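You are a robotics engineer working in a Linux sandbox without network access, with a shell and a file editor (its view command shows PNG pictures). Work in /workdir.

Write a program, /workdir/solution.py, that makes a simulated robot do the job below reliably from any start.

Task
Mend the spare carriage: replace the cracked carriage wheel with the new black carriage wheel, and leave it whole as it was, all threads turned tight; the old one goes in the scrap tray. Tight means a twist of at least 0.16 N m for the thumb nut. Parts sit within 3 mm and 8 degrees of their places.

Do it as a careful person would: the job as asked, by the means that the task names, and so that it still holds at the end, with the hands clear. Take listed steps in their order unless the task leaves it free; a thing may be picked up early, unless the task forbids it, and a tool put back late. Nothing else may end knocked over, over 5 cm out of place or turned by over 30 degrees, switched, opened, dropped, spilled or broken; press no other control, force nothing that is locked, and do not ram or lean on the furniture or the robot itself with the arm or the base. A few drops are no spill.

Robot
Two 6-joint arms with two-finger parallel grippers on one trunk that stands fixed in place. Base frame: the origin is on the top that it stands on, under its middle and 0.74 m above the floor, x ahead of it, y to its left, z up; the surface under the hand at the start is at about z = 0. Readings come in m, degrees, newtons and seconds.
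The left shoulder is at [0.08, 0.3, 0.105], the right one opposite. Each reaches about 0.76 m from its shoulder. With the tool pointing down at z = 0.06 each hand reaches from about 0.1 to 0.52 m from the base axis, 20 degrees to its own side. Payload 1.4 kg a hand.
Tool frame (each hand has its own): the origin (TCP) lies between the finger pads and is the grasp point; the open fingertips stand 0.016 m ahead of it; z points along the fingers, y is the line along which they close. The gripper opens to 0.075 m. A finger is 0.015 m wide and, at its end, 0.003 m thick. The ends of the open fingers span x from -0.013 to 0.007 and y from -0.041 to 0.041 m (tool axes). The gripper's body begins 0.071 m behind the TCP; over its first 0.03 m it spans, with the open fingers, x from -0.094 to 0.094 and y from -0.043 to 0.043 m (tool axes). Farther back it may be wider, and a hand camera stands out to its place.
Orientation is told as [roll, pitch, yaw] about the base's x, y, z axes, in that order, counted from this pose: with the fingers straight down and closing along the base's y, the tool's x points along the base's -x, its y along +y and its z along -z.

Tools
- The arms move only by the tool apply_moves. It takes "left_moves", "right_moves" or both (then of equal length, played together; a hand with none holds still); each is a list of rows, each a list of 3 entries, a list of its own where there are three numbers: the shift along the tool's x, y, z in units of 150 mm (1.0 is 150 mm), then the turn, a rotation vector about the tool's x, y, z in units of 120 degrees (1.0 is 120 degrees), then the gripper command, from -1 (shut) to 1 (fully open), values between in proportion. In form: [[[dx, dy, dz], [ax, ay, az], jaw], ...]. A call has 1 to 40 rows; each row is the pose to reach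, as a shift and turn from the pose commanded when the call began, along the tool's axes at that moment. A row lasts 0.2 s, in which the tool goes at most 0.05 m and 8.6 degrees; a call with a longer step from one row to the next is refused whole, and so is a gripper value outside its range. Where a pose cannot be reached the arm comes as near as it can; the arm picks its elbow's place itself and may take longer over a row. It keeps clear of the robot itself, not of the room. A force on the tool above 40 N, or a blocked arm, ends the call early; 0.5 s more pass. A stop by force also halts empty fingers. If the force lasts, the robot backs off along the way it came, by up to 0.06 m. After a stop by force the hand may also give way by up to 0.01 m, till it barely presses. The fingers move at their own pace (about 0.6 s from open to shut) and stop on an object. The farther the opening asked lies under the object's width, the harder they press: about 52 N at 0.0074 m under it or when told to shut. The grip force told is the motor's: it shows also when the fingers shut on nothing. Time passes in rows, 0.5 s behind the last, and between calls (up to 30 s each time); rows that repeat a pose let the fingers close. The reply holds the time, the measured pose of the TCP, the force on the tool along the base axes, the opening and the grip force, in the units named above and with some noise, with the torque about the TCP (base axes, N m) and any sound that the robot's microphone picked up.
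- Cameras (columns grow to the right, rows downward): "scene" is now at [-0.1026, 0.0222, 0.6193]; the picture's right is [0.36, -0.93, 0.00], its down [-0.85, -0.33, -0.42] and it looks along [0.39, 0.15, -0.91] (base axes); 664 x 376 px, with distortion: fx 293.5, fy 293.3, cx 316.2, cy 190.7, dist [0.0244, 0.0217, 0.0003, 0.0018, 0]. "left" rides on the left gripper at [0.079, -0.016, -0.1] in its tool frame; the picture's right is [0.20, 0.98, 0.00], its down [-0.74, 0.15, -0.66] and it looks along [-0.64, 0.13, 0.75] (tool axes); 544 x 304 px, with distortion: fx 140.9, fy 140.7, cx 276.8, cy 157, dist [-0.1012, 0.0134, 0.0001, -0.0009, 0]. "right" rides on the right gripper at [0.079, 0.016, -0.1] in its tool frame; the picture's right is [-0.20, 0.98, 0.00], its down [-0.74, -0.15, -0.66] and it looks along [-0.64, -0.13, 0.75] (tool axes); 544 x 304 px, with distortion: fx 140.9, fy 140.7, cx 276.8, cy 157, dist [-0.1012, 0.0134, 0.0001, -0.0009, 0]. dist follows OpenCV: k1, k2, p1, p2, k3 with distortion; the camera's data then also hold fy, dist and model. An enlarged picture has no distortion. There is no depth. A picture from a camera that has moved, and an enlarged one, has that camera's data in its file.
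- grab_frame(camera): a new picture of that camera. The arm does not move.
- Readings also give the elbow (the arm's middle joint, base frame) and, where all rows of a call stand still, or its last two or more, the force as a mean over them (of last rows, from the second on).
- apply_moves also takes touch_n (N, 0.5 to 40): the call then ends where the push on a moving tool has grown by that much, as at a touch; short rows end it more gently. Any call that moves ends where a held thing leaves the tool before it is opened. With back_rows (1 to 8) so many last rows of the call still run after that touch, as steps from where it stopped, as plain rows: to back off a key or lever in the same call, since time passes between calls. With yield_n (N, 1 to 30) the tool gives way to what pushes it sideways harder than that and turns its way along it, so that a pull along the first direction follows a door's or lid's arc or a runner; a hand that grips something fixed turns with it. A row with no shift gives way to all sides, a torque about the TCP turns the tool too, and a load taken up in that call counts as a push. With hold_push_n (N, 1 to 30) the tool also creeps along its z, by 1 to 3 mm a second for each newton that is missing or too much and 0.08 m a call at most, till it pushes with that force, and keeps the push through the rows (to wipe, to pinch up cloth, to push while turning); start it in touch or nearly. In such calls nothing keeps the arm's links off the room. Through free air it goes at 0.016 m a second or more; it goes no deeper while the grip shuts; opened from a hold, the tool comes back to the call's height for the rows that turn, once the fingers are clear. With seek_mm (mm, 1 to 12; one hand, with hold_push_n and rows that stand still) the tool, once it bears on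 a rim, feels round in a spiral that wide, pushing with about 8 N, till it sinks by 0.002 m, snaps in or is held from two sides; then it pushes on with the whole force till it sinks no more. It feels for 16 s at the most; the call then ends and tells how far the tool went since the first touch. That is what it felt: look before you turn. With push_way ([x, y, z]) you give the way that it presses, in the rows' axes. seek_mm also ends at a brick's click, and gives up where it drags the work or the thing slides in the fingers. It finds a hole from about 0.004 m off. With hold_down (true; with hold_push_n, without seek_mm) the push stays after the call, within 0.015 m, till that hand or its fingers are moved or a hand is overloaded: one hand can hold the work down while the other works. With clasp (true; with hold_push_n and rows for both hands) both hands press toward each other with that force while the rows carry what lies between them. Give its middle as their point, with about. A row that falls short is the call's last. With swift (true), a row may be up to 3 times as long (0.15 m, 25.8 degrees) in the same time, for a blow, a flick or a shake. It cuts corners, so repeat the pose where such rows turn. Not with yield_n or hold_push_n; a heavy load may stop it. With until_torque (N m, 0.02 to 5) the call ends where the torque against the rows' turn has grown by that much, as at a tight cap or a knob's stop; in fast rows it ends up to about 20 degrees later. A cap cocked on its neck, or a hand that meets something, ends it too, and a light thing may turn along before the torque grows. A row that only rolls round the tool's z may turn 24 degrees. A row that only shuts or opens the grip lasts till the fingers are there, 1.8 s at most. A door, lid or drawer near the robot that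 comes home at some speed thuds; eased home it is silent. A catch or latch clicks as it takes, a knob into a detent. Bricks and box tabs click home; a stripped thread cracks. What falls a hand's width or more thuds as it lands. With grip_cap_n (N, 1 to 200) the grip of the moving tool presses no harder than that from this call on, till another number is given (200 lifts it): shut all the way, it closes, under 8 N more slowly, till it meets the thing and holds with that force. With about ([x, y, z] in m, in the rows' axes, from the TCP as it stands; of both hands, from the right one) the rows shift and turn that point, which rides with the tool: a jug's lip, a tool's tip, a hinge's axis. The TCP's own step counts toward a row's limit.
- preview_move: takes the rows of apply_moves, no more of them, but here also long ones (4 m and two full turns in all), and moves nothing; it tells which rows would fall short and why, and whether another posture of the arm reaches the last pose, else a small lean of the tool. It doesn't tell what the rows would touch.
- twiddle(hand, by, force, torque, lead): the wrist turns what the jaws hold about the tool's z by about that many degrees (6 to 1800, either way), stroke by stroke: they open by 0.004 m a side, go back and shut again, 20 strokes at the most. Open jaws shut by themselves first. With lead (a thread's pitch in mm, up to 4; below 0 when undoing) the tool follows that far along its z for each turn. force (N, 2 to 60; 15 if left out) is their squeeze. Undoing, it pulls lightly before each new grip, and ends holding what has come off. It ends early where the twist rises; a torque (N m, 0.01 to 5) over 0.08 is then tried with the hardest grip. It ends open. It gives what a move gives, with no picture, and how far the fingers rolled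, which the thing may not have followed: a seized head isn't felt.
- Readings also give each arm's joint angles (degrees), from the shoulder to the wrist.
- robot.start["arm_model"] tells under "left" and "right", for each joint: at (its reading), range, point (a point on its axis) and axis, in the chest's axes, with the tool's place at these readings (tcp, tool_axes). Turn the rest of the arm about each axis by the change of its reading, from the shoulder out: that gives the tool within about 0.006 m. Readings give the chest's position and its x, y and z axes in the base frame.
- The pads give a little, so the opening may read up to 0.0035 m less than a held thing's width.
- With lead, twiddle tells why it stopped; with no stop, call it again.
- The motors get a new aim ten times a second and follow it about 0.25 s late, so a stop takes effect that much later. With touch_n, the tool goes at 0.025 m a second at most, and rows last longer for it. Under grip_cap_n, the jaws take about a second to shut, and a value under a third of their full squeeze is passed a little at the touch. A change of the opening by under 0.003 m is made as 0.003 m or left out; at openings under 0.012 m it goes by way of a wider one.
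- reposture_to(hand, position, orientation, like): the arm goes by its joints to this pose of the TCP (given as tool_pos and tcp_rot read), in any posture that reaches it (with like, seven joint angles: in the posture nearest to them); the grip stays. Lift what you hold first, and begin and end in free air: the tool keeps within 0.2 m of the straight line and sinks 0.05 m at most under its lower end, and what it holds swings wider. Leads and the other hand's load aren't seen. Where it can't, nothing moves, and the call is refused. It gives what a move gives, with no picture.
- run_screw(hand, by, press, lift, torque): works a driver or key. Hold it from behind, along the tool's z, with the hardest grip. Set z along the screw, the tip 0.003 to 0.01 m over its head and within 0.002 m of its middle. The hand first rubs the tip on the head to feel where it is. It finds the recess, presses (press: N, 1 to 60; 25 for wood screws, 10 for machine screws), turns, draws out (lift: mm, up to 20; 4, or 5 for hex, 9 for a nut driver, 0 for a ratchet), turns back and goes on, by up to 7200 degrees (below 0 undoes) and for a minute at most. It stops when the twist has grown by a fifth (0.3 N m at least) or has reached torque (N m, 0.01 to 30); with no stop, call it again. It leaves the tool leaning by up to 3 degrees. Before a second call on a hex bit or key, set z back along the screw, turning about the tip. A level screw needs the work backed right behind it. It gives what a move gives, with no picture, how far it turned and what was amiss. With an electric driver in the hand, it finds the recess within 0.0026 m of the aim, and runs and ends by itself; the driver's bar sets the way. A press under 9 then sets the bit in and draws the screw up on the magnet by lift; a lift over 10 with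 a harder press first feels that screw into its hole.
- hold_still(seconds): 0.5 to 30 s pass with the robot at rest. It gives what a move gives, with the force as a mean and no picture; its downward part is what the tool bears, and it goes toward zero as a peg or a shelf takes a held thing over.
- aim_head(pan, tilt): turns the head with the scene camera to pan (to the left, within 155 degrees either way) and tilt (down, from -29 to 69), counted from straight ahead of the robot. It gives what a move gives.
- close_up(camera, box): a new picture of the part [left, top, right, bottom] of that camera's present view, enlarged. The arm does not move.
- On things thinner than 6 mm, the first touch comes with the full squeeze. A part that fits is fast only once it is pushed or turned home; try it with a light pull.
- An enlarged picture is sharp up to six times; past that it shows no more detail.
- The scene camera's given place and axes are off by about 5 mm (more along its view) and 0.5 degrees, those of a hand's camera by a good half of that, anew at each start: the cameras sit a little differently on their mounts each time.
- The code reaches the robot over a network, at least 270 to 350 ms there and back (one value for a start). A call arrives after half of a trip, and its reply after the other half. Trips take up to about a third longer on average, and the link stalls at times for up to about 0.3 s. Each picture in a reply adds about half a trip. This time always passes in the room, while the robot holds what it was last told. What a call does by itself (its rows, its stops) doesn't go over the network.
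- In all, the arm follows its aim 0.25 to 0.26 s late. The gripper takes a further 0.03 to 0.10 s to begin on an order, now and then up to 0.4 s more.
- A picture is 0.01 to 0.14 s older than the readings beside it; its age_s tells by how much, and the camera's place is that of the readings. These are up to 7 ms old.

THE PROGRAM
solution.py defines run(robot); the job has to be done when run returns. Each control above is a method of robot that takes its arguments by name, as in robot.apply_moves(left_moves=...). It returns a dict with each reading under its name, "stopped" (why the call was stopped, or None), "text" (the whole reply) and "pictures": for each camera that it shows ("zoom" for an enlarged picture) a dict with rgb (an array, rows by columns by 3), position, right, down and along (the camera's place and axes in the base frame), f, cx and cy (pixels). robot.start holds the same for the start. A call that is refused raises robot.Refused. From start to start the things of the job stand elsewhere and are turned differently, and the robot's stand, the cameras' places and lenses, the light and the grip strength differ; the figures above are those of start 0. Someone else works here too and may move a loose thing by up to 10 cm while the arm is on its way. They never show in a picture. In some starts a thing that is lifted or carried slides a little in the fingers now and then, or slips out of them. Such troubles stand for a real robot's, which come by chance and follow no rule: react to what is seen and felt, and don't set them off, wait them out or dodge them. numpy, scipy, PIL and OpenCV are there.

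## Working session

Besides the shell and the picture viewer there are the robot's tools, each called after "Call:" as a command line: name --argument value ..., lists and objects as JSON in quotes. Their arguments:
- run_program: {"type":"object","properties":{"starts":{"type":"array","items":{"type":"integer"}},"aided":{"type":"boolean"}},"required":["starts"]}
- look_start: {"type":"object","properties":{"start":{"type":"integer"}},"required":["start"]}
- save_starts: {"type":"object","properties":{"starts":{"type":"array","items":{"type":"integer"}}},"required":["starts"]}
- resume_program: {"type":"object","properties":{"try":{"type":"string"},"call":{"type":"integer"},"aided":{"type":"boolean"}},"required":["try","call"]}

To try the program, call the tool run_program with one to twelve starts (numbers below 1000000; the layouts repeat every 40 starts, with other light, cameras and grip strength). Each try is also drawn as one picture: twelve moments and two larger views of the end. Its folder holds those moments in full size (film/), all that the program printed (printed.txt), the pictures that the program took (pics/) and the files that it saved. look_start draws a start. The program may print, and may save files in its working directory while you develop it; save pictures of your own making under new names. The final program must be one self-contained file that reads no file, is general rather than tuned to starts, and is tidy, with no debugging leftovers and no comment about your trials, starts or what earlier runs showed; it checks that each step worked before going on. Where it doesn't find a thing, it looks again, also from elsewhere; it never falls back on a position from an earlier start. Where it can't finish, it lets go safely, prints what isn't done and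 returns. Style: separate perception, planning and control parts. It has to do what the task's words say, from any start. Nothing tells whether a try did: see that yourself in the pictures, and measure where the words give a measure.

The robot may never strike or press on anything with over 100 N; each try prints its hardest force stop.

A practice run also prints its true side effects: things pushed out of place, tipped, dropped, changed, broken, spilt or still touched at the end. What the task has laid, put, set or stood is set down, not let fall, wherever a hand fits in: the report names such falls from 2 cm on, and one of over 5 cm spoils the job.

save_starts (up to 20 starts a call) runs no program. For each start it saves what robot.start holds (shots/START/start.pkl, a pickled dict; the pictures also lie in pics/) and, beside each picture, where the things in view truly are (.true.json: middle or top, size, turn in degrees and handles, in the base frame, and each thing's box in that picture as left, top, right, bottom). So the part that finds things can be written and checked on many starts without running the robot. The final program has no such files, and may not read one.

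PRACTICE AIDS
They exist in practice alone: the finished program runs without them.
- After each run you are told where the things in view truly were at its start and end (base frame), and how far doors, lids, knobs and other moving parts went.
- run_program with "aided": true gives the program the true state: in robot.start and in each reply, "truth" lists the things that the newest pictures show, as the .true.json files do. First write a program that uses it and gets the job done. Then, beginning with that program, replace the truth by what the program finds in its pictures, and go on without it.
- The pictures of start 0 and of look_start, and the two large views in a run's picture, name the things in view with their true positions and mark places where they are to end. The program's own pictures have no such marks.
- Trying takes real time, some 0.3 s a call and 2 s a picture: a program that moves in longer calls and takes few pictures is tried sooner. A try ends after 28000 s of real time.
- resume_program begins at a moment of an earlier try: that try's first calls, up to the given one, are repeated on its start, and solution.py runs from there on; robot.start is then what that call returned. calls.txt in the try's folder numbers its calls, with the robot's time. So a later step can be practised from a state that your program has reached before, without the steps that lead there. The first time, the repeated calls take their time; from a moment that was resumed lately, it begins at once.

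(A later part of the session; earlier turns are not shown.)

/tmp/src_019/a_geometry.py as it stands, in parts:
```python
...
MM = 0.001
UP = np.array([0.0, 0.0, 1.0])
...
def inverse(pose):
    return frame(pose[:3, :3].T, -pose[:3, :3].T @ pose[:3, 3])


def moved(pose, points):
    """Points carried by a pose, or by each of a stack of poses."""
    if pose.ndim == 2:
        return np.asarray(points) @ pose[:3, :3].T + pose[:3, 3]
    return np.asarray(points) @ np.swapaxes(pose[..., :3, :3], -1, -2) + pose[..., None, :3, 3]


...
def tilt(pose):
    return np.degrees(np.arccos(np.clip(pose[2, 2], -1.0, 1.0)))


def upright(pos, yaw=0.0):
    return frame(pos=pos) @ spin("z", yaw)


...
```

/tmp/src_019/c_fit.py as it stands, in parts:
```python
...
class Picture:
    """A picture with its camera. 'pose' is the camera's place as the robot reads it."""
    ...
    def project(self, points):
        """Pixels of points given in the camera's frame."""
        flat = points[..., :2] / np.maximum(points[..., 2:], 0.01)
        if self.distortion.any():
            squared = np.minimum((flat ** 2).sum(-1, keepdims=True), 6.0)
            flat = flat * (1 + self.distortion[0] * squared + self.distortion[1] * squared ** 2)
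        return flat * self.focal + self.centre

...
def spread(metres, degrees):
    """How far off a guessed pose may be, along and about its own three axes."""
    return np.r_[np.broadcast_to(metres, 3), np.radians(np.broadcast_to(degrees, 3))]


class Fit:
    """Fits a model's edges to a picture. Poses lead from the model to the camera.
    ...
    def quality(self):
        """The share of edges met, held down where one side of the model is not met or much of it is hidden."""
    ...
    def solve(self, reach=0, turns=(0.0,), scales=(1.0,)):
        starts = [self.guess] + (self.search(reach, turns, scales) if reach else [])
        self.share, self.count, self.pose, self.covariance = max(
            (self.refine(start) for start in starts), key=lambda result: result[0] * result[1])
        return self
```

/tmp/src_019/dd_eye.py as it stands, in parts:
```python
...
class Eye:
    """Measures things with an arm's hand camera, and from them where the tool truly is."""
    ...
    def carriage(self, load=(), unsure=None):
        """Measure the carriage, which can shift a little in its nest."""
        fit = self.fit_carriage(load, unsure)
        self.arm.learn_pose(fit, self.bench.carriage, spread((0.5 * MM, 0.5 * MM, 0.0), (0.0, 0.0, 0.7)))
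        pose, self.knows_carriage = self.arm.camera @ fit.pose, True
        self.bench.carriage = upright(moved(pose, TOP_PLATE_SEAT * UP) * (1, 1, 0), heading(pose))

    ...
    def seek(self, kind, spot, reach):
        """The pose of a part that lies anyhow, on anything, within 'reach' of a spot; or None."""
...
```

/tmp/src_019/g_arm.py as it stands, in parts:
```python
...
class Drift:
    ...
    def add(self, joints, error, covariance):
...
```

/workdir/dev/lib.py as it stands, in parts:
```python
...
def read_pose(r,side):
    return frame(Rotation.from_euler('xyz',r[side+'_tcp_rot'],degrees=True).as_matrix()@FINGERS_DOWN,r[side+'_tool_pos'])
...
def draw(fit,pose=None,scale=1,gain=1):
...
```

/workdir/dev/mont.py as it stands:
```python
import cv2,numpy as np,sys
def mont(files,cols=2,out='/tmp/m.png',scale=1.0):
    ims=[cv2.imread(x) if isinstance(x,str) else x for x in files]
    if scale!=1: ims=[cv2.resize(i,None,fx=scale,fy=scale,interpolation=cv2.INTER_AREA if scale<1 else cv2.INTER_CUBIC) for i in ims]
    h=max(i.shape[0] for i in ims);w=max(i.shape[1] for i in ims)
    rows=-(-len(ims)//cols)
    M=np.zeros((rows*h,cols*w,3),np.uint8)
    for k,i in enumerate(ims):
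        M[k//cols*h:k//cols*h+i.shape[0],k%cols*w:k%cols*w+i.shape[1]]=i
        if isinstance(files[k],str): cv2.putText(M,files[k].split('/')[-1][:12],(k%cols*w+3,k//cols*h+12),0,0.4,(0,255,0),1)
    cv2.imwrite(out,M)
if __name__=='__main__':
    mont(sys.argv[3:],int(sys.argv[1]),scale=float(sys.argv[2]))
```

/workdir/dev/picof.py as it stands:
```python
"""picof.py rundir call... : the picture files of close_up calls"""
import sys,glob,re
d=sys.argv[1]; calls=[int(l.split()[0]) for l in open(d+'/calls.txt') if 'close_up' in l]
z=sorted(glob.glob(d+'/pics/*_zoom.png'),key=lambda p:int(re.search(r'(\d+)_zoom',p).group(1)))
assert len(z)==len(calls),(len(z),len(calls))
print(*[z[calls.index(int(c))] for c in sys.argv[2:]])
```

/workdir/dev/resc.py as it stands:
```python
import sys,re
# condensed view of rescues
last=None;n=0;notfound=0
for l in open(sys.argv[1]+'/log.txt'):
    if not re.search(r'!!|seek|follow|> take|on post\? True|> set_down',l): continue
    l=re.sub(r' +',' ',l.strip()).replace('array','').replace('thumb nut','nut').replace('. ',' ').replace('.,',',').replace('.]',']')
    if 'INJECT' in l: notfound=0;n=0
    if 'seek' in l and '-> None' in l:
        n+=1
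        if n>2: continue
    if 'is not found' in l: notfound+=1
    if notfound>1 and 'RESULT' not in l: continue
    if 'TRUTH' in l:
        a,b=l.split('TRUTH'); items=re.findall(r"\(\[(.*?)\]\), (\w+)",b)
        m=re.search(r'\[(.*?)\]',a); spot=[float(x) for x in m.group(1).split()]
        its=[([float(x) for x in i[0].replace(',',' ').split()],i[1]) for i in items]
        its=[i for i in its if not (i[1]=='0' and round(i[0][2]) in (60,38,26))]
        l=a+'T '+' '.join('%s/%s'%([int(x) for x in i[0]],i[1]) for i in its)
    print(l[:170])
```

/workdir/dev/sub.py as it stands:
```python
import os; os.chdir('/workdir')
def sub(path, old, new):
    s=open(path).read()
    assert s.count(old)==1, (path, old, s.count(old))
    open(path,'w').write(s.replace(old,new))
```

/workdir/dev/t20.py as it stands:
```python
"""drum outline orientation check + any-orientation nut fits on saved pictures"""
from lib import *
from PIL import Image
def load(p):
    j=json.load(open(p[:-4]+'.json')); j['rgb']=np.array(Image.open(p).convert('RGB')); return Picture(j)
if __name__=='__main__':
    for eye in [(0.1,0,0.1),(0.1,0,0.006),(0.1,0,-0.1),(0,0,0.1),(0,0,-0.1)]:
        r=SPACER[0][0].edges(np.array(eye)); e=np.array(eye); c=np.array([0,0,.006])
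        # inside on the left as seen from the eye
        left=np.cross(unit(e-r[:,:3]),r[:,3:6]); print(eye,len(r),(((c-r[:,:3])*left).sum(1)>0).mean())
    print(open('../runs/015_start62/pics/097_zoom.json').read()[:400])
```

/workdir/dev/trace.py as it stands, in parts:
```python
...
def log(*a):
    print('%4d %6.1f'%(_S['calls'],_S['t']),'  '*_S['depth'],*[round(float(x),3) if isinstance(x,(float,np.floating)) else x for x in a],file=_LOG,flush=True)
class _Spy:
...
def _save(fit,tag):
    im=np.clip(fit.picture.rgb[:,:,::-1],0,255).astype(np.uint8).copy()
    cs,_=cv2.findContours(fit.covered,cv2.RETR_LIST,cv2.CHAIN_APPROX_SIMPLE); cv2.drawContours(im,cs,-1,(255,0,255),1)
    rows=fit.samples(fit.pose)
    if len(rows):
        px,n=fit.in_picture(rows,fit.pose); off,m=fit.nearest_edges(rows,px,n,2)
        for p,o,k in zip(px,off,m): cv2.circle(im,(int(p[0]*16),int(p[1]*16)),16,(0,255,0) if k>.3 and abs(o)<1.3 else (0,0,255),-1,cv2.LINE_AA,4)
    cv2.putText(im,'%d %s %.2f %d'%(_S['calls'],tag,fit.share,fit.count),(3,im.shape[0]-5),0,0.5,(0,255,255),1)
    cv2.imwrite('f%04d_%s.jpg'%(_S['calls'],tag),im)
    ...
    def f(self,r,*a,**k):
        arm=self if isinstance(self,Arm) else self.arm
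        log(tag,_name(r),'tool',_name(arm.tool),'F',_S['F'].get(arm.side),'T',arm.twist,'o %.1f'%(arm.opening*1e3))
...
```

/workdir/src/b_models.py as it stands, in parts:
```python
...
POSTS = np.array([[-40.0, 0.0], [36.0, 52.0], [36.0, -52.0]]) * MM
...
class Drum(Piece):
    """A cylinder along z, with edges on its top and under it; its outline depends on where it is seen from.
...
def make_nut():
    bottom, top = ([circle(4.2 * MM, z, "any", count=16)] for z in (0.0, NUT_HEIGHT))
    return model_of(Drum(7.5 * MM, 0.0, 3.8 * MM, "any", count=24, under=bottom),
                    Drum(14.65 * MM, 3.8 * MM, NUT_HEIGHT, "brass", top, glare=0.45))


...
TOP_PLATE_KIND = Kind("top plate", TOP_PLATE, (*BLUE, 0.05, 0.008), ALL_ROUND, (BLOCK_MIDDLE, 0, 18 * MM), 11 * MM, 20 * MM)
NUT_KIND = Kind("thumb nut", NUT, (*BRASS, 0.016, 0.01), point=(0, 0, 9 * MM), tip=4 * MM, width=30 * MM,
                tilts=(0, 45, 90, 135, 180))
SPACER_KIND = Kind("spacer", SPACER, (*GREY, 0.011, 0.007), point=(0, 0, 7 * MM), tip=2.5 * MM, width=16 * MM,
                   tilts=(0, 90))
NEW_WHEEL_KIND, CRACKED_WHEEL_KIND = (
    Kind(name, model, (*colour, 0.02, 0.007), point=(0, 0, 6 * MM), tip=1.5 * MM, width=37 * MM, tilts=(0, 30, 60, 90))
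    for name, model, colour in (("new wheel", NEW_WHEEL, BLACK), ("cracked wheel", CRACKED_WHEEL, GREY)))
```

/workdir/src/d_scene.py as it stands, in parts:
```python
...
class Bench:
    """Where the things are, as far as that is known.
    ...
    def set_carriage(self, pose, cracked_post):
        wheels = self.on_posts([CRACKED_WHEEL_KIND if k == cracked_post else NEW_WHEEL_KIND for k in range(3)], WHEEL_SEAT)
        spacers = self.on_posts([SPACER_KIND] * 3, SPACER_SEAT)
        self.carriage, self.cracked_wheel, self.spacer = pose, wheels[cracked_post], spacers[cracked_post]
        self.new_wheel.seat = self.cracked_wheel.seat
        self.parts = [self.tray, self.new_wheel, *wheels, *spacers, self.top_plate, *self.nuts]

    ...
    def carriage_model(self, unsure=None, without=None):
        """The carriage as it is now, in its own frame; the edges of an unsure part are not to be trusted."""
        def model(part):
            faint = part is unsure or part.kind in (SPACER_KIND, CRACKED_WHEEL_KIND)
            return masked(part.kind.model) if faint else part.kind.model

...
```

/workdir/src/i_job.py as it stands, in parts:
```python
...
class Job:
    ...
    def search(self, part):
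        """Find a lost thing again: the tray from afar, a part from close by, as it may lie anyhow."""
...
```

View /tmp/m.png

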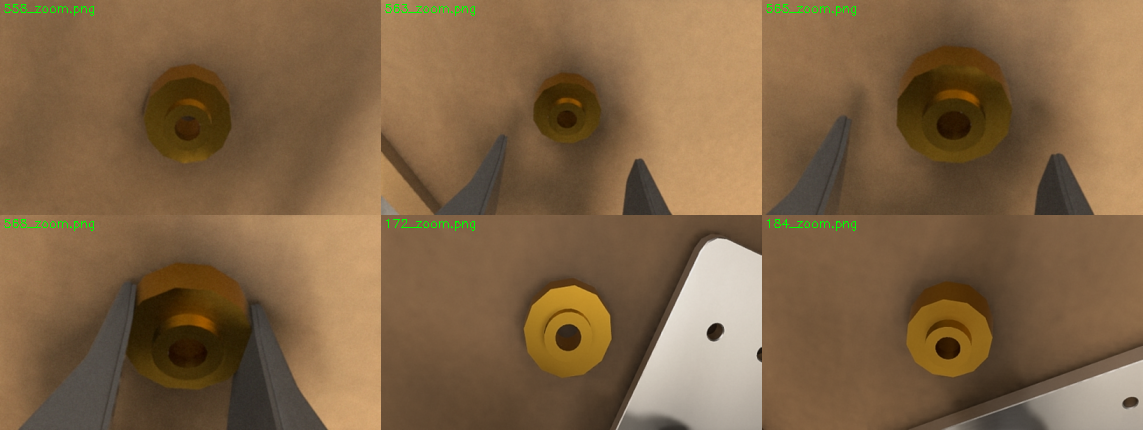

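```bash
cd /workdir; cat dev/t21.py | head -20; cat dev/lib.py; grep -h "^ *[0-9]* *[0-9.]* *carriage \[" runs/020_start*/log.txt; python3 dev/resc.py runs/020_start3 | grep -v "follow True\|> set_down\|table 7.5\|table 0.0" | cut -c1-130 | head -70
```

```text
"""offline seek on saved hand pictures of a toppled nut"""
from t20 import *
import copy
class FakeArm:
    def __init__(s,p):
        s.src=load(p); s.wide=copy.copy(s.src); s.wide.focal=141.; s.camera=s.src.pose; s.opening=0.047; s.n=0
        st=pickle.load(open('../shots/22/start.pkl','rb')); s.mount=inverse(read_pose(st,'right'))@Picture(st['pictures']['right']).pose
    def close_up(s,points,margin=10):
        s.n+=1; px=s.src.project(points); m=margin*s.src.focal/141; lo,hi=px.min(0)-m,px.max(0)+m
        size=np.array([544,304.]); half=max(((hi-lo)/size).max()*544,90*s.src.focal/141)*size/544/2; mid=(lo+hi)/2
        z=272/half[0]; M=np.array([[z,0,272-z*mid[0]],[0,z,152-z*mid[1]]])
        p=copy.copy(s.src); p.rgb=cv2.warpAffine(s.src.rgb,M,(544,304),flags=cv2.INTER_CUBIC,borderMode=cv2.BORDER_REPLICATE).clip(0,255); p.focal=s.src.focal*z; p.centre=s.src.centre*z+M[:,2]
        p.height,p.width=304,544; p.__dict__.pop("soft_logs",None); return p
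ims=[]
for n in sys.argv[1:]:
    arm=FakeArm(f'../runs/015_start62/pics/{n}_zoom.png'); b=Bench(); b.set_carriage(upright([.359,-.069,0],0),0); b.nuts[0].place='lost'
    f=Fit(arm.src,b.carriage_model(),inverse(arm.camera)@b.carriage,spread(.02,6)).solve(60,(-8,-4,0,4,8))
    arm.camera=b.carriage@inverse(f.pose); eye=Eye(b,arm); t=time.time()
    sc=eye.scan
    def scan(*a):
import glob,pickle,json,sys,time
_src=''.join(open(f).read() for f in sorted(glob.glob('/workdir/src/*.py')))
exec(compile(_src,'all','exec'))
from mont import mont
np.set_printoptions(precision=2,suppress=True,linewidth=200)
def read_pose(r,side):
    return frame(Rotation.from_euler('xyz',r[side+'_tcp_rot'],degrees=True).as_matrix()@FINGERS_DOWN,r[side+'_tool_pos'])
def true_carriage(T):
    nuts=np.array([x['centre'] for x in T if x['name']=='thumb nut']); yaw=[x['yaw'] for x in T if x['name']=='top plate'][0]+90
    c=nuts.mean(0)[:2]-spin('z',yaw)[:2,:2]@POSTS.mean(0)
    return upright([*c,0],yaw)
def draw(fit,pose=None,scale=1,gain=1):
    pose=fit.pose if pose is None else pose
    im=np.clip(fit.picture.rgb[:,:,::-1]*gain,0,255).astype(np.uint8).copy()
    im=cv2.resize(im,None,fx=scale,fy=scale,interpolation=cv2.INTER_CUBIC)
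    cs,_=cv2.findContours(cv2.resize(fit.covered,None,fx=scale,fy=scale),cv2.RETR_LIST,cv2.CHAIN_APPROX_SIMPLE); cv2.drawContours(im,cs,-1,(255,0,255),1)
    rows=fit.samples(pose)
    if len(rows):
        px,n=fit.in_picture(rows,pose); off,m=fit.nearest_edges(rows,px,n,2)
        for p,o,k in zip(px,off,m):
            q=((p+0.5)*scale-0.5)*16
            cv2.circle(im,(int(q[0]),int(q[1])),16,(0,255,0) if k>.3 and abs(o)<1.3 else (0,0,255),-1,cv2.LINE_AA,4)
    cv2.putText(im,f'{fit.share:.2f} {fit.count}',(3,im.shape[0]-5),0,0.45,(0,255,255),1)
    return im
  23   30.9  carriage [415.9 130.2 0.0 h-45 t0.0] cracked [-40.   0.] tray [590.4 280.4 0.0 h45 t0.0] wheel [328.0 -95.0 0.0 h0 t0.0]
  29   38.2  carriage [377.3 233.2 0.0 h-45 t0.0] cracked [-40.   0.] tray [563.2 344.2 0.0 h46 t0.0] wheel [167.2 297.1 0.0 h-0 t0.0]
  23   30.8  carriage [361.7 -68.5 0.0 h-0 t0.0] cracked [-40.   0.] tray [395.7 187.7 0.0 h65 t0.0] wheel [412.3 -320.2 0.0 h0 t0.0]
  23   31.9  carriage [379.9 224.9 0.0 h-45 t0.0] cracked [-40.   0.] tray [546.0 408.8 0.0 h75 t0.0] wheel [128.8 192.7 0.0 h-0 t0.0]
23 30.8 !! PLAN wheel right T(cost 0.1 lean 0 end [321.7 -68.5 20.0 h12 t0.0]) carriage
86 179.6 !! STOP apply_moves stopped in row 8 (right hand): the held thing left the tool; the commanded pose is now the measured o
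86 179.6 !! TROUBLE stopped in row 8 (right hand): the held thing left the tool; the commanded pose is now the measured one
96 186.6 seek nut [207.1 -93.6 38.9] 0.06 -> (([212.7, -97.8, 11.4]), [0.01, -0.01, 1.0]) T [212, -97, 7]/0
105 209.4 !! INJECT drop of nut at [19.3 49.9]
117 221.1 seek nut [380.1 -20.1 77.2] 0.06 -> None T [343, -33, 15]/180
132 244.5 seek nut [380.1 -20.1 77.2] 0.1 -> None T [343, -33, 15]/180
140 253.4 seek nut [361.3 -68.2 0 ] 0.1 -> (([345.6, -31.6, 14.8]), [-0.07, -0.08, -0.99]) T [343, -33, 15]/180
140 253.4 > take right nut(astray 7.5) T(cost 39.1 lean -130 end [207.1 -83.6 14.7 h114 t90.0])
157 301.9 !! TROUBLE the nut does not come between the fingers
182 333.3 seek nut [348 -31.3 20.9] 0.1 -> (([345.3, -31.6, 15.5]), [-0.57, -0.04, 0.82]) T [343, -34, 15]/180
183 346.2 > take left nut(astray 7.5) T(cost 17.1 lean -40 end [210.0 110.0 0.0 h70 t0.0])
185 352.6 follow False [345.3 -31.6 15.5] [-0.57, -0.04, 0.82]
185 352.6 !! TROUBLE the nut is not where it was
195 366.8 seek nut [349.3 -31.3 9.8] 0.06 -> (([347.7, -30.6, 13.5]), [-0.09, -0.06, -0.99]) T [343, -34, 15]/180
195 366.8 > take right nut(astray 7.5) T(cost 39.2 lean 140 end [206.0 -95.6 16.9 h-126 t80.0])
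216 422.1 !! TEXT right hand out of reach, approached as far as the arm can: row 3 (row 3: the arm would meet the robot's body; sh
218 424.2 !! TEXT right hand out of reach, approached as far as the arm can: row 1 (row 1: the arm would meet the robot's body; sh
220 426.3 !! TEXT right hand out of reach, approached as far as the arm can: row 1 (row 1: the arm would meet the robot's body; sh
231 435.7 seek nut [203.9 -95.1 0 ] 0.06 -> (([203.2, -97.8, 14.1]), [0.56, 0.83, -0.0]) T [200, -100, 14]/90
231 435.7 > take right nut(astray 7.5) T(cost 13.1 lean 70 end [208.0 -92.8 4.0 h54 t30.0])
247 471.9 !! TEXT right hand out of reach, approached as far as the arm can: row 5 (row 5: the arm would meet the robot's body; sh
259 484.6 seek nut [210.9 -88.4 0 ] 0.06 -> (([207.3, -94.8, 10.2]), [0.01, -0.02, 1.0]) T [204, -96, 7]/0
259 484.6 !! RESULT b nut:1(321s)
268 508.9 !! INJECT drop of nut at [ 51.7 -49.9]
280 520.5 seek nut [ 413.2 -122.2 79 ] 0.06 -> None T [428, -122, 17]/180
295 542.1 seek nut [ 413.2 -122.2 79 ] 0.1 -> None T [428, -122, 17]/180
331 611.2 !! TROUBLE the nut is not found
534 942.3 !! RESULT b nut:0(458s)
598 1100.7 !! INJECT drop of nut at [28.1 48.4]
610 1108.6 seek nut [390.6 -19.4 77.2] 0.06 -> (([348.4, 10 , 14 ]), [-0.17, -0.52, 0.84]) T [428, -122, 17]/180 [343, 4, 17]/14
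610 1108.6 > take right nut(astray 7.5) T(cost 3.5 lean -20 end [310.0 -250.0 0.0 h11 t0.0])
628 1151.2 !! RESULT b nut:1(70s)
638 1173.1 !! INJECT drop of nut at [ 48.1 -36.6]
650 1184.1 seek nut [ 407.5 -105.8 77.7] 0.06 -> None T [428, -123, 17]/180 [450, -69, 13]/152
666 1206.6 seek nut [ 407.5 -105.8 77.7] 0.1 -> (([451.4, -68.9, 16 ]), [-0.47, 0.0, -0.88]) T [428, -123, 17]/180 [450, -69, 13]/
666 1206.6 > take right nut(astray 7.5) T(cost 35.3 lean -140 end [207.1 -83.7 16.9 h-66 t80.0])
670 1224.7 follow False [450.9 -65.4 13.7] [-0.45, 0.01, -0.89]
670 1224.7 !! TROUBLE the nut is not where it was
679 1233.9 seek nut [454 -65.5 20 ] 0.06 -> None T [428, -123, 17]/180 [450, -69, 13]/152
703 1269.0 seek nut [456 -63 0] 0.035 -> (([452 , -68.3, 14.3]), [-0.46, 0.01, -0.89]) T [428, -123, 17]/180 [450, -69, 13]/152
703 1269.0 > take right nut(astray 7.5) T(cost 35.9 lean -130 end [207.1 -83.6 14.7 h114 t90.0])
705 1282.0 follow False [452 -68.3 14.3] [-0.46, 0.01, -0.89]
705 1282.0 !! TROUBLE the nut is not where it was
775 1390.7 !! TROUBLE the nut is not found
798 1419.2 seek nut [455.2 -68.3 20.5] 0.1 -> (([452 , -68.1, 14.1]), [-0.46, -0.0, -0.89]) T [428, -123, 17]/180 [450, -69, 13]/1
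798 1419.2 > take right nut(astray 7.5) T(cost 36.1 lean -140 end [207.1 -83.7 16.9 h-66 t80.0])
802 1438.4 follow False [450.6 -66.1 14.6] [-0.45, -0.01, -0.89]
802 1438.4 !! TROUBLE the nut is not where it was
896 1592.5 !! RESULT b nut:0(441s)
961 1749.3 !! INJECT drop of nut at [29.3 56.9]
973 1757.2 seek nut [391.4 -14 77.3] 0.06 -> (([368.9, -24 , 20.7]), [-0.6, -0.65, 0.47]) T [428, -123, 17]/180 [450, -69, 13]/152
974 1770.5 > take left nut(astray 7.5) T(cost 12.8 lean 35 end [210.0 -10.0 0.0 h33 t0.0])
976 1776.7 follow False [368.9 -24 20.7] [0.32, 0.34, 0.88]
976 1776.7 !! TROUBLE the nut is not where it was
986 1791.1 seek nut [364.3 -29 7.7] 0.06 -> (([368.3, -23.5, 23 ]), [-0.6, -0.64, 0.47]) T [428, -123, 17]/180 [450, -69, 13]/152 
986 1791.1 > take right nut(astray 7.5) T(cost 18.1 lean -60 end [209.0 -87.8 2.6 h114 t20.0])
1003 1834.3 !! TROUBLE the nut does not come between the fingers
1013 1839.8 seek nut [372.9 -18.4 18.4] 0.06 -> (([368.3, -24.1, 22.4]), [-0.6, -0.65, 0.46]) T [428, -123, 17]/180 [450, -69, 13]
1014 1852.1 > take left nut(astray 7.5) T(cost 21.7 lean 60 end [207.9 -51.2 2.6 h29 t20.0])
1016 1859.5 follow False [368.3 -24.1 22.4] [-0.6, -0.65, 0.46]
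1016 1859.5 !! TROUBLE the nut is not where it was
1026 1873.5 seek nut [372.5 -19.5 19.2] 0.06 -> (([367.7, -24.3, 21.7]), [-0.61, -0.64, 0.48]) T [428, -123, 17]/180 [450, -69, 13
1026 1873.5 > take right nut(astray 7.5) T(cost 26.0 lean -60 end [209.0 -87.8 2.6 h114 t20.0])
1043 1916.9 !! TROUBLE the nut does not come between the fingers
1053 1923.6 seek nut [372.9 -18.7 17.8] 0.06 -> (([369.2, -23.7, 21.2]), [-0.6, -0.62, 0.5]) T [428, -123, 17]/180 [450, -69, 13]/
1054 1935.9 > take left nut(astray 7.5) T(cost 21.7 lean 60 end [207.9 -51.2 2.6 h29 t20.0])
1056 1943.8 follow False [369.2 -23.7 21.2] [-0.6, -0.62, 0.5]
1056 1943.8 !! TROUBLE the nut is not where it was
1066 1957.3 seek nut [373.4 -19.4 17.7] 0.06 -> (([368.5, -23.5, 22.4]), [-0.6, -0.62, 0.5]) T [428, -123, 17]/180 [450, -69, 13]/
```

```bash
cd /workdir/dev; cat t20.py; cat > cases.py <<'EOF'
"""collect seek and follow cases of harness runs into /tmp/cases.pkl"""
from t20 import *
import re
cases=[]
for d in sys.argv[1:]:
    calls=[int(l.split()[0]) for l in open(d+'/calls.txt') if 'close_up' in l]
    z=sorted(glob.glob(d+'/pics/*_zoom.png'),key=lambda p:int(re.search(r'(\d+)_zoom',p).group(1))); pic=dict(zip(calls,z))
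    off=set(); cp=(None,None); n=0; per=0; truth=None; side=None; C=None; tray=None
    for l in open(d+'/log.txt'):
        w=l.split()
        if not w[0].isdigit(): continue
        c=int(w[0]); t=w[1]; s=' '.join(w[2:])
        m=re.match(r'carriage \[(\S+) (\S+) \S+ h(\S+) .*tray \[(\S+) (\S+) \S+ h(\S+) ',s)
        if m: v=[float(x) for x in m.groups()]; C=upright((v[0]/1e3,v[1]/1e3,0),v[2]); tray=upright((v[3]/1e3,v[4]/1e3,0),v[5])
        if s.startswith('> unscrew') and '0.0)' in s: off.add('n%d'%n); n+=1
        for k,name in (('top','top plate'),('sp','spacer'),('cracked','cracked wheel')):
            if re.match(r'> take \w+ %s\(carriage'%name,s): off.add(k)
        if s.startswith('fit carriage'): cp=(c,t)
        if 'INJECT' in s: per=0
        m=re.match(r'> (look_for|take) (\w+)',s)
        if m: side=m.group(2)
        m=re.match(r'seek (.*?) \[(.*?)\] (\S+) -> (.*) TRUTH (.*)',s)
        if m:
            items=[(np.array([float(x) for x in a.split(',')])/1e3,int(b)) for a,b in re.findall(r"array\(\[(.*?)\]\), (\w+)",m.group(5)) if b!='None']
            spot=np.array([float(x) for x in m.group(2).split()])/1e3; reach=float(m.group(3))
            def seated(p): 
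                q=moved(inverse(C),p); return np.linalg.norm(POSTS-q[:2],axis=1).min()<0.012 and min(abs(q[2]-z) for z in (.014,.026,.038,.060))<0.002 and (m.group(1)!='thumb nut' or q[2]>.05)
            near=[i for i in items if np.abs(i[0]-spot)[:2].max()<reach and not (seated(i[0]) and i[1]<3)]
            per+=1
            if per<=7 and not ('start25' in d and c>160):
                cases.append(dict(run=d[-7:].strip('_t'),call=c,kind=m.group(1),spot=spot,reach=reach,truth=near,off=set(off),C=C,tray=tray,side=side,pic=pic[c-4],cpic=pic[cp[0]] if cp[1]==t else None,start=d+'/pics/000_%s.png'%side))
for k in cases:
    b=Bench(); b.set_carriage(k['C'],0); P=dict(n0=b.nuts[0],n1=b.nuts[1],n2=b.nuts[2],top=b.top_plate,sp=b.spacer,cracked=b.cracked_wheel)
    for o in k['off']: P[o].place='lost'
    p=load(k['pic']); k['camera']=p.pose
    if k['cpic']:
        q=load(k['cpic']); f=Fit(q,b.carriage_model(),inverse(q.pose)@b.carriage,spread(.02,6)).solve(60,(-8,-4,0,4,8))
        if f.share>0.6: k['camera']=b.carriage@inverse(f.pose)
        else: print('no carriage',k['run'],k['call'])
pickle.dump(cases,open('/tmp/cases.pkl','wb')); print(len(cases),sum(bool(k['truth']) for k in cases))
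EOF
time python3 cases.py ../runs/020_start{25,28,3,32}; ls ../runs/020_start3/pics | head -4
```

```text
"""drum outline orientation check + any-orientation nut fits on saved pictures"""
from lib import *
from PIL import Image
def load(p):
    j=json.load(open(p[:-4]+'.json')); j['rgb']=np.array(Image.open(p).convert('RGB')); return Picture(j)
if __name__=='__main__':
    for eye in [(0.1,0,0.1),(0.1,0,0.006),(0.1,0,-0.1),(0,0,0.1),(0,0,-0.1)]:
        r=SPACER[0][0].edges(np.array(eye)); e=np.array(eye); c=np.array([0,0,.006])
        # inside on the left as seen from the eye
        left=np.cross(unit(e-r[:,:3]),r[:,3:6]); print(eye,len(r),(((c-r[:,:3])*left).sum(1)>0).mean())
    print(open('../runs/015_start62/pics/097_zoom.json').read()[:400])
121 105
000_left.json
000_left.png
000_right.json
000_right.png
real	0m35.582s
user	0m32.640s
sys	0m2.690s
```

```bash
cd /workdir/dev; cat > t31.py <<'EOF'
"""offline seek on /tmp/cases.pkl: t31.py kind [show:bad|all] [indices]"""
from t20 import *
import copy, multiprocessing as mp
cv2.setNumThreads(1)
class FakeArm:
    def __init__(s,k):
        s.src=load(k['pic']); s.wide=copy.copy(s.src); s.wide.focal=141.; s.camera=k['camera']; s.opening=0.075
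        st=pickle.load(open('../shots/22/start.pkl','rb')); s.mount=inverse(read_pose(st,k['side']))@Picture(st['pictures'][k['side']]).pose; s.n=0
    def close_up(s,points,margin=10):
        s.n+=1
        if s.n==1: return s.src
        px=s.src.project(points); m=margin*s.src.focal/141; lo,hi=px.min(0)-m,px.max(0)+m
        size=np.array([544,304.]); half=max(((hi-lo)/size).max()*544,90*s.src.focal/141)*size/544/2; mid=(lo+hi)/2
        z=272/half[0]; M=np.array([[z,0,272-z*mid[0]],[0,z,152-z*mid[1]]])
        p=copy.copy(s.src); p.rgb=cv2.warpAffine(s.src.rgb,M,(544,304),flags=cv2.INTER_CUBIC,borderMode=cv2.BORDER_REPLICATE).clip(0,255); p.focal=s.src.focal*z; p.centre=s.src.centre*z+M[:,2]
        p.height,p.width=304,544; p.__dict__.pop("soft_logs",None); return p
KIND={k.name:k for k in (NUT_KIND,SPACER_KIND,TOP_PLATE_KIND,CRACKED_WHEEL_KIND,NEW_WHEEL_KIND)}
cases=pickle.load(open('/tmp/cases.pkl','rb'))
def setup(k):
    b=Bench(); b.set_carriage(k['C'],0); P=dict(n0=b.nuts[0],n1=b.nuts[1],n2=b.nuts[2],top=b.top_plate,sp=b.spacer,cracked=b.cracked_wheel)
    for o in k['off']: P[o].place='lost'
    b.tray.place,b.tray.pose='table',k['tray']
    arm=FakeArm(k); return b,arm,Eye(b,arm)
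def one(i):
    k=cases[i]; b,arm,eye=setup(k); kind=KIND[k['kind']]; fits=[]; ft=eye.fit
    def fit(*a,**kw):
        f=ft(*a,**kw); fits.append(f); return f
    eye.fit=fit; t=time.time()
    pose=eye.seek(kind,k['spot'],k['reach']); best=max(fits,key=Fit.quality); q=best.quality()
    if pose is None: res='miss' if k['truth'] else 'none'; txt=''
    else:
        c=moved(pose,kind.height/2*UP); res='FALSE'; txt='%s t%.0f'%((c*1e3).round(),tilt(pose))
        for p,tl in k['truth']:
            if np.linalg.norm((p-c)[:2])<0.016 or kind is TOP_PLATE_KIND:
                e=abs(tilt(pose)-tl); e=e if kind is NUT_KIND else min(e,abs(180-tilt(pose)-tl)); res='ok' if e<16 else 'WRONG'
        best=Fit(best.picture,kind.model,inverse(arm.camera)@pose,spread(.01,5))
    im=draw(best,scale=2); 
    c=best.picture.project(moved(best.pose@(best.model[0][1]),kind.height/2*UP))*2; x,y=np.clip(c-(140,120),0,(808,368)).astype(int); im=im[y:y+240,x:x+280].copy()
    cv2.putText(im,'%d %s %.2f'%(i,res,q),(3,14),0,.5,(0,255,255),1)
    return i,res,'%3d %s %4d %-5s q%.2f %s T %s %.1fs'%(i,k['run'],k['call'],res,q,txt,[((p*1e3).astype(int).tolist(),tl) for p,tl in k['truth']],time.time()-t),im
if __name__=='__main__':
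    idx=[int(a) for a in sys.argv[3:]] or [i for i,k in enumerate(cases) if sys.argv[1] in k['kind']]
    with mp.Pool(2) as pool: R=pool.map(one,idx,1)
    show=[r for r in R if sys.argv[2]=='all' or r[1] not in ('ok','none')]
    for r in show: print(r[2])
    print(collections.Counter(r[1] for r in R))
    if show: mont([r[3] for r in show[:24]],6)
EOF
export OMP_NUM_THREADS=1 OPENBLAS_NUM_THREADS=1; time python3 t31.py nut bad | cut -c1-130
```

```text
  0 start25   99 WRONG q0.74 [412. 126.  61.] t48 T [([415, 117, 59], 180)] 1.7s
  2 start25  135 miss  q0.34  T [([297, 302, 61], 4), ([377, 236, 68], 4)] 2.2s
  6 start28  122 miss  q0.48  T [([421, 281, 15], 0)] 2.2s
 18 start28  530 WRONG q0.71 [398. 294.  17.] t141 T [([404, 285, 15], 180)] 2.0s
 40 start3  117 miss  q0.51  T [([343, -33, 15], 180)] 2.1s
 43 start3  167 miss  q0.44  T [([343, -34, 15], 180)] 2.2s
 44 start3  182 miss  q0.59  T [([343, -34, 15], 180)] 2.0s
 45 start3  195 miss  q0.59  T [([343, -34, 15], 180)] 2.1s
 47 start3  280 miss  q0.36  T [([428, -122, 17], 180)] 1.9s
 48 start3  295 miss  q0.39  T [([428, -122, 17], 180)] 2.0s
 49 start3  303 miss  q0.39  T [([428, -122, 17], 180)] 2.2s
 51 start3  339 miss  q0.41  T [([428, -122, 17], 180)] 1.9s
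 52 start3  354 miss  q0.42  T [([428, -122, 17], 180)] 2.0s
 53 start3  362 miss  q0.33  T [([428, -122, 17], 180)] 2.1s
 54 start3  610 WRONG q0.77 [348.   9.  14.] t32 T [([343, 4, 17], 14)] 2.0s
 56 start3  666 miss  q0.42  T [([428, -123, 17], 180), ([450, -69, 13], 152)] 1.9s
 57 start3  679 miss  q0.45  T [([428, -123, 17], 180), ([450, -69, 13], 152)] 2.1s
 58 start3  695 miss  q0.45  T [([428, -123, 17], 180), ([450, -69, 13], 152)] 2.4s
 60 start3  714 miss  q0.34  T [([428, -123, 17], 180), ([450, -69, 13], 152)] 2.1s
 61 start3  730 miss  q0.47  T [([428, -123, 17], 180), ([450, -69, 13], 152)] 2.4s
 62 start3  973 miss  q0.59  T [([450, -69, 13], 152), ([366, -25, 22], 63)] 1.9s
 66 start3 1053 miss  q0.52  T [([367, -25, 22], 60)] 2.0s
 74 start3 1182 miss  q0.56  T [([428, -123, 17], 180), ([451, -69, 13], 154)] 1.6s
101 start32  542 FALSE q0.63 [352. 139.  18.] t87 T [] 1.6s
102 start32  560 miss  q0.60  T [([358, 134, 17], 180)] 1.4s
Counter({'ok': 48, 'miss': 21, 'WRONG': 3, 'none': 1, 'FALSE': 1})
real	1m15.936s
user	2m24.580s
sys	0m3.302s
```

View /tmp/m.png

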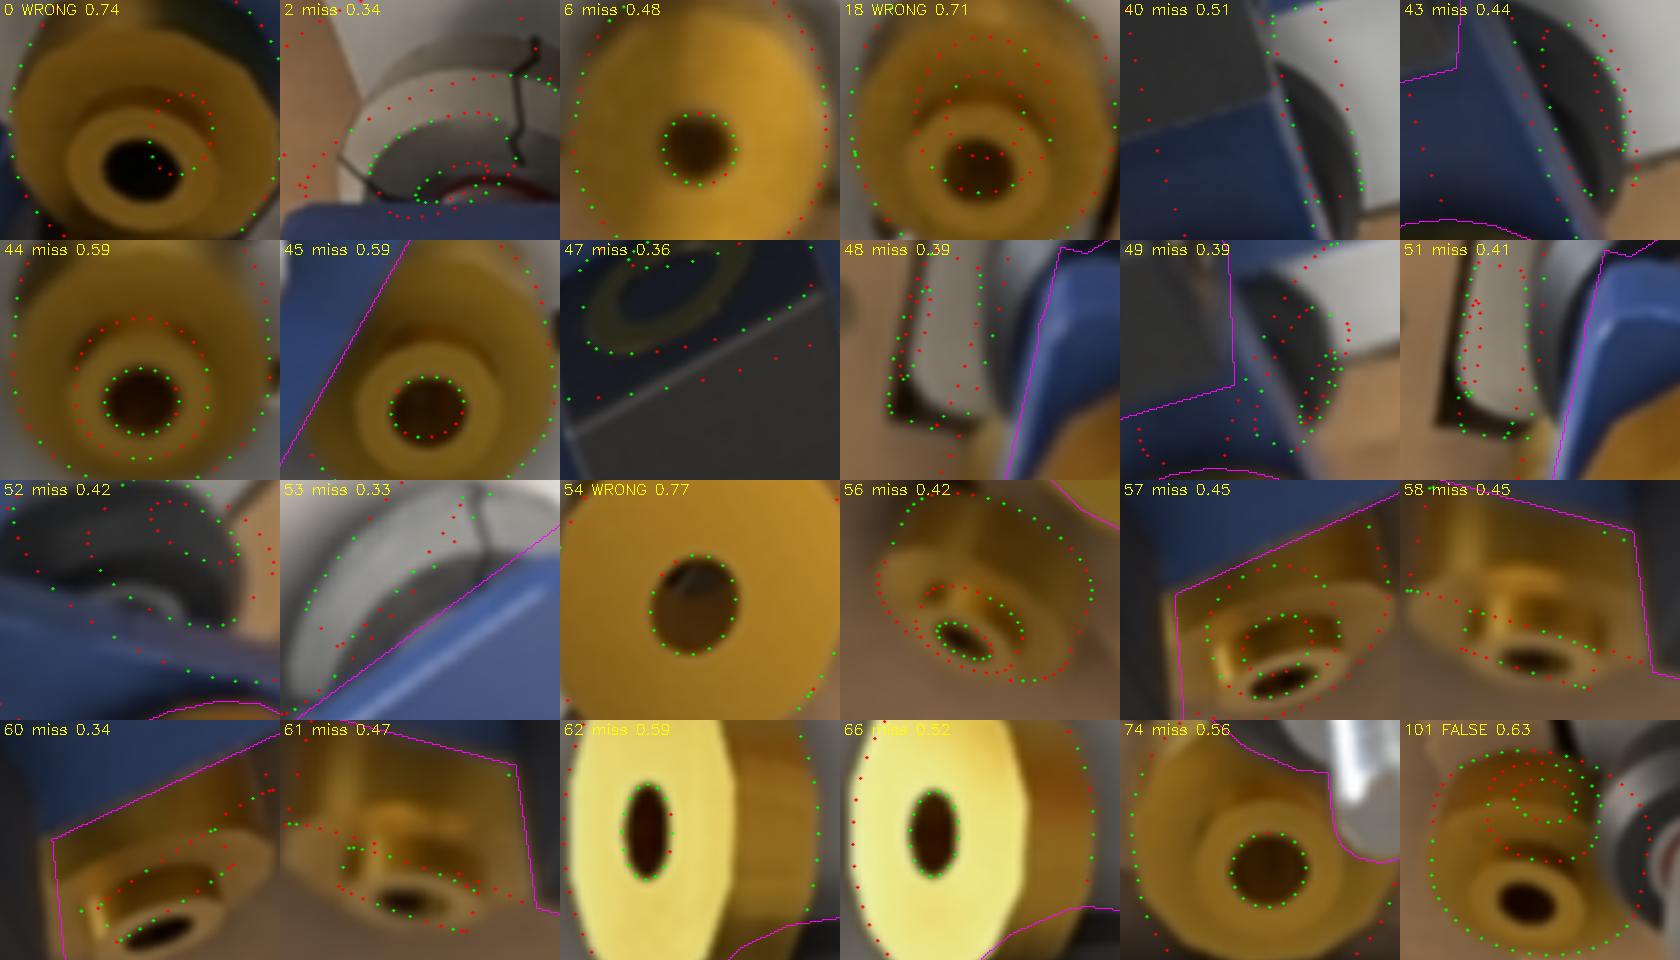

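```bash
cd /workdir; cp -r src /tmp/src_020; export OMP_NUM_THREADS=1 OPENBLAS_NUM_THREADS=1 PYTHONPATH=/workdir/dev; python3 - <<'EOF'
from sub import sub
sub('src/b_models.py','''Drum(7.5 * MM, 0.0, 3.8 * MM, "any", count=24, under=bottom)''','''Drum(7.5 * MM, 0.0, 3.8 * MM, "any", count=32, under=bottom, glare=99.0)''')
EOF
cd dev; sed -i 's/im=draw(best,scale=2); /im=draw(best,scale=1); /; s/moved(best.pose@(best.model\[0\]\[1\]),kind.height\/2\*UP))\*2; x,y=np.clip(c-(140,120),0,(808,368))/moved(best.pose@(best.model[0][1]),kind.height\/2*UP)); x,y=np.clip(c-(110,100),0,(324,104))/; s/im=im\[y:y+240,x:x+280\]/im=im[y:y+200,x:x+220]/' t31.py; time python3 t31.py nut bad | cut -c1-130
```

```text
Traceback (most recent call last):
  File "/workdir/dev/t31.py", line 2, in <module>
    from t20 import *
  File "/workdir/dev/t20.py", line 2, in <module>
    from lib import *
  File "/workdir/dev/lib.py", line 3, in <module>
    exec(compile(_src,'all','exec'))
    ~~~~^^^^^^^^^^^^^^^^^^^^^^^^^^^^
  File "all", line 13, in <module>
    pose=fit.pose if pose is None else pose
    ^^^^^^
ModuleNotFoundError: No module named 'cv2'

real	0m0.079s
user	0m0.073s
sys	0m0.008s
```

```bash
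echo $PYTHONPATH; cd /workdir/dev; export OMP_NUM_THREADS=1 OPENBLAS_NUM_THREADS=1; grep -n "glare=99" ../src/b_models.py; time python3 t31.py nut bad | cut -c1-130
```

```text
157:    return model_of(Drum(7.5 * MM, 0.0, 3.8 * MM, "any", count=32, under=bottom, glare=99.0),
  0 start25   99 WRONG q0.74 [412. 126.  61.] t48 T [([415, 117, 59], 180)] 1.8s
  2 start25  135 miss  q0.41  T [([297, 302, 61], 4), ([377, 236, 68], 4)] 2.1s
  6 start28  122 miss  q0.48  T [([421, 281, 15], 0)] 2.1s
 40 start3  117 miss  q0.58  T [([343, -33, 15], 180)] 1.9s
 42 start3  140 miss  q0.60  T [([343, -33, 15], 180)] 1.8s
 43 start3  167 miss  q0.45  T [([343, -34, 15], 180)] 1.8s
 45 start3  195 miss  q0.59  T [([343, -34, 15], 180)] 2.0s
 47 start3  280 miss  q0.39  T [([428, -122, 17], 180)] 1.8s
 48 start3  295 miss  q0.32  T [([428, -122, 17], 180)] 2.1s
 49 start3  303 miss  q0.39  T [([428, -122, 17], 180)] 2.2s
 51 start3  339 miss  q0.39  T [([428, -122, 17], 180)] 1.9s
 52 start3  354 miss  q0.33  T [([428, -122, 17], 180)] 1.9s
 53 start3  362 miss  q0.46  T [([428, -122, 17], 180)] 1.9s
 54 start3  610 WRONG q0.77 [348.   9.  14.] t32 T [([343, 4, 17], 14)] 1.7s
 56 start3  666 miss  q0.52  T [([428, -123, 17], 180), ([450, -69, 13], 152)] 1.9s
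 57 start3  679 miss  q0.40  T [([428, -123, 17], 180), ([450, -69, 13], 152)] 2.0s
 58 start3  695 miss  q0.54  T [([428, -123, 17], 180), ([450, -69, 13], 152)] 2.4s
 61 start3  730 miss  q0.42  T [([428, -123, 17], 180), ([450, -69, 13], 152)] 2.4s
 62 start3  973 miss  q0.59  T [([450, -69, 13], 152), ([366, -25, 22], 63)] 1.8s
 66 start3 1053 miss  q0.52  T [([367, -25, 22], 60)] 2.0s
 74 start3 1182 miss  q0.54  T [([428, -123, 17], 180), ([451, -69, 13], 154)] 1.5s
Counter({'ok': 51, 'miss': 19, 'WRONG': 2, 'none': 2})
real	1m9.851s
user	2m13.466s
sys	0m3.284s
```

```bash
cd /workdir; awk '$1>=261 && $1<=322' runs/020_start28/log.txt | grep "settled\|> close_in" | sed 's/  */ /g' | cut -c1-130; python3 dev/mont.py 3 0.7 $(python3 dev/picof.py runs/020_start28 257 273 296 379 385 418)
```

```text
 261 518.8 > close_in left thumb nut(astray 7.5) [2.1 0.0 20.8 h180 t10.0] [317.6 207.0 4.6 h66 t3.6]
 266 537.5 settled [-0.2 -3.8 11.1] [-1.3 -0.5 -0.4] sag [ 0. 0.1 0.1 -0.3 0.3 0.2]
 268 542.2 settled [-0.8 -4.3 10.9] [-1.8 -0.4 -0.4] sag [ 0. 0.3 0.3 -0.5 0.5 0.4]
 270 547.0 settled [-0.8 -4.7 11.1] [-1.7 -0.5 -0.3] sag [-0. 0.5 0.5 -0.7 0.7 0.5]
 272 551.7 settled [-0.8 -5.4 10.6] [-1.9 -0.6 -0.3] sag [-0.1 0.7 0.7 -0.9 0.9 0.6]
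 274 556.5 settled [-0.8 -5.7 10.5] [-2.1 -0.6 -0.1] sag [-0.1 0.7 0.7 -0.9 0.9 0.6]
 284 564.8 > close_in left thumb nut(astray 7.5) [0.0 0.0 20.0 h180 t0.0] [316.1 205.4 8.9 h-46 t1.0]
 289 582.4 settled [-0.9 2.2 -2.4] [0.9 0.1 0.6] sag [-0.1 0.6 0.5 -0.8 0.7 0.4]
 291 586.7 settled [-2.5 3.2 -1.4] [0.7 0.4 0.6] sag [-0. 0.6 0.4 -0.9 0.5 0.2]
 293 591.0 settled [-3. 2.6 -0.9] [0.5 0.7 0.3] sag [ 0. 0.6 0.3 -1.1 0.5 0.2]
 295 595.3 settled [-2.5 3.2 -1.2] [0.7 0.5 0.1] sag [ 0.1 0.5 0.2 -1.2 0.3 0.2]
 297 599.6 settled [-2.4 3.3 -1. ] [ 0.8 0.6 -0. ] sag [ 0.1 0.5 0.1 -1.4 0.1 0.2]
 306 605.9 > close_in left thumb nut(astray 7.5) [2.1 0.0 20.8 h180 t10.0] [317.7 204.4 5.0 h-113 t2.0]
 311 623.6 settled [ 3.8 -2.5 -0.2] [-0.3 -1. -0.1] sag [ 0.1 0.4 0.1 -1.2 0. 0.2]
 313 627.9 settled [ 3.2 -2.5 -0. ] [-0.6 -0.8 0. ] sag [ 0. 0.4 0.1 -1. 0. 0.2]
 315 632.3 settled [ 3.4 -1.4 -0.2] [-0.1 -0.9 0. ] sag [ 0. 0.4 0.1 -0.8 -0.1 0.1]
 317 636.6 settled [ 2.9 -2.5 -0.2] [-0.4 -0.8 -0.1] sag [-0. 0.4 0.2 -0.5 -0.2 0.1]
 319 641.0 settled [ 2.7 -1.7 -0.5] [-0.2 -0.6 -0.1] sag [-0.1 0.3 0.2 -0.3 -0.3 0.1]
```

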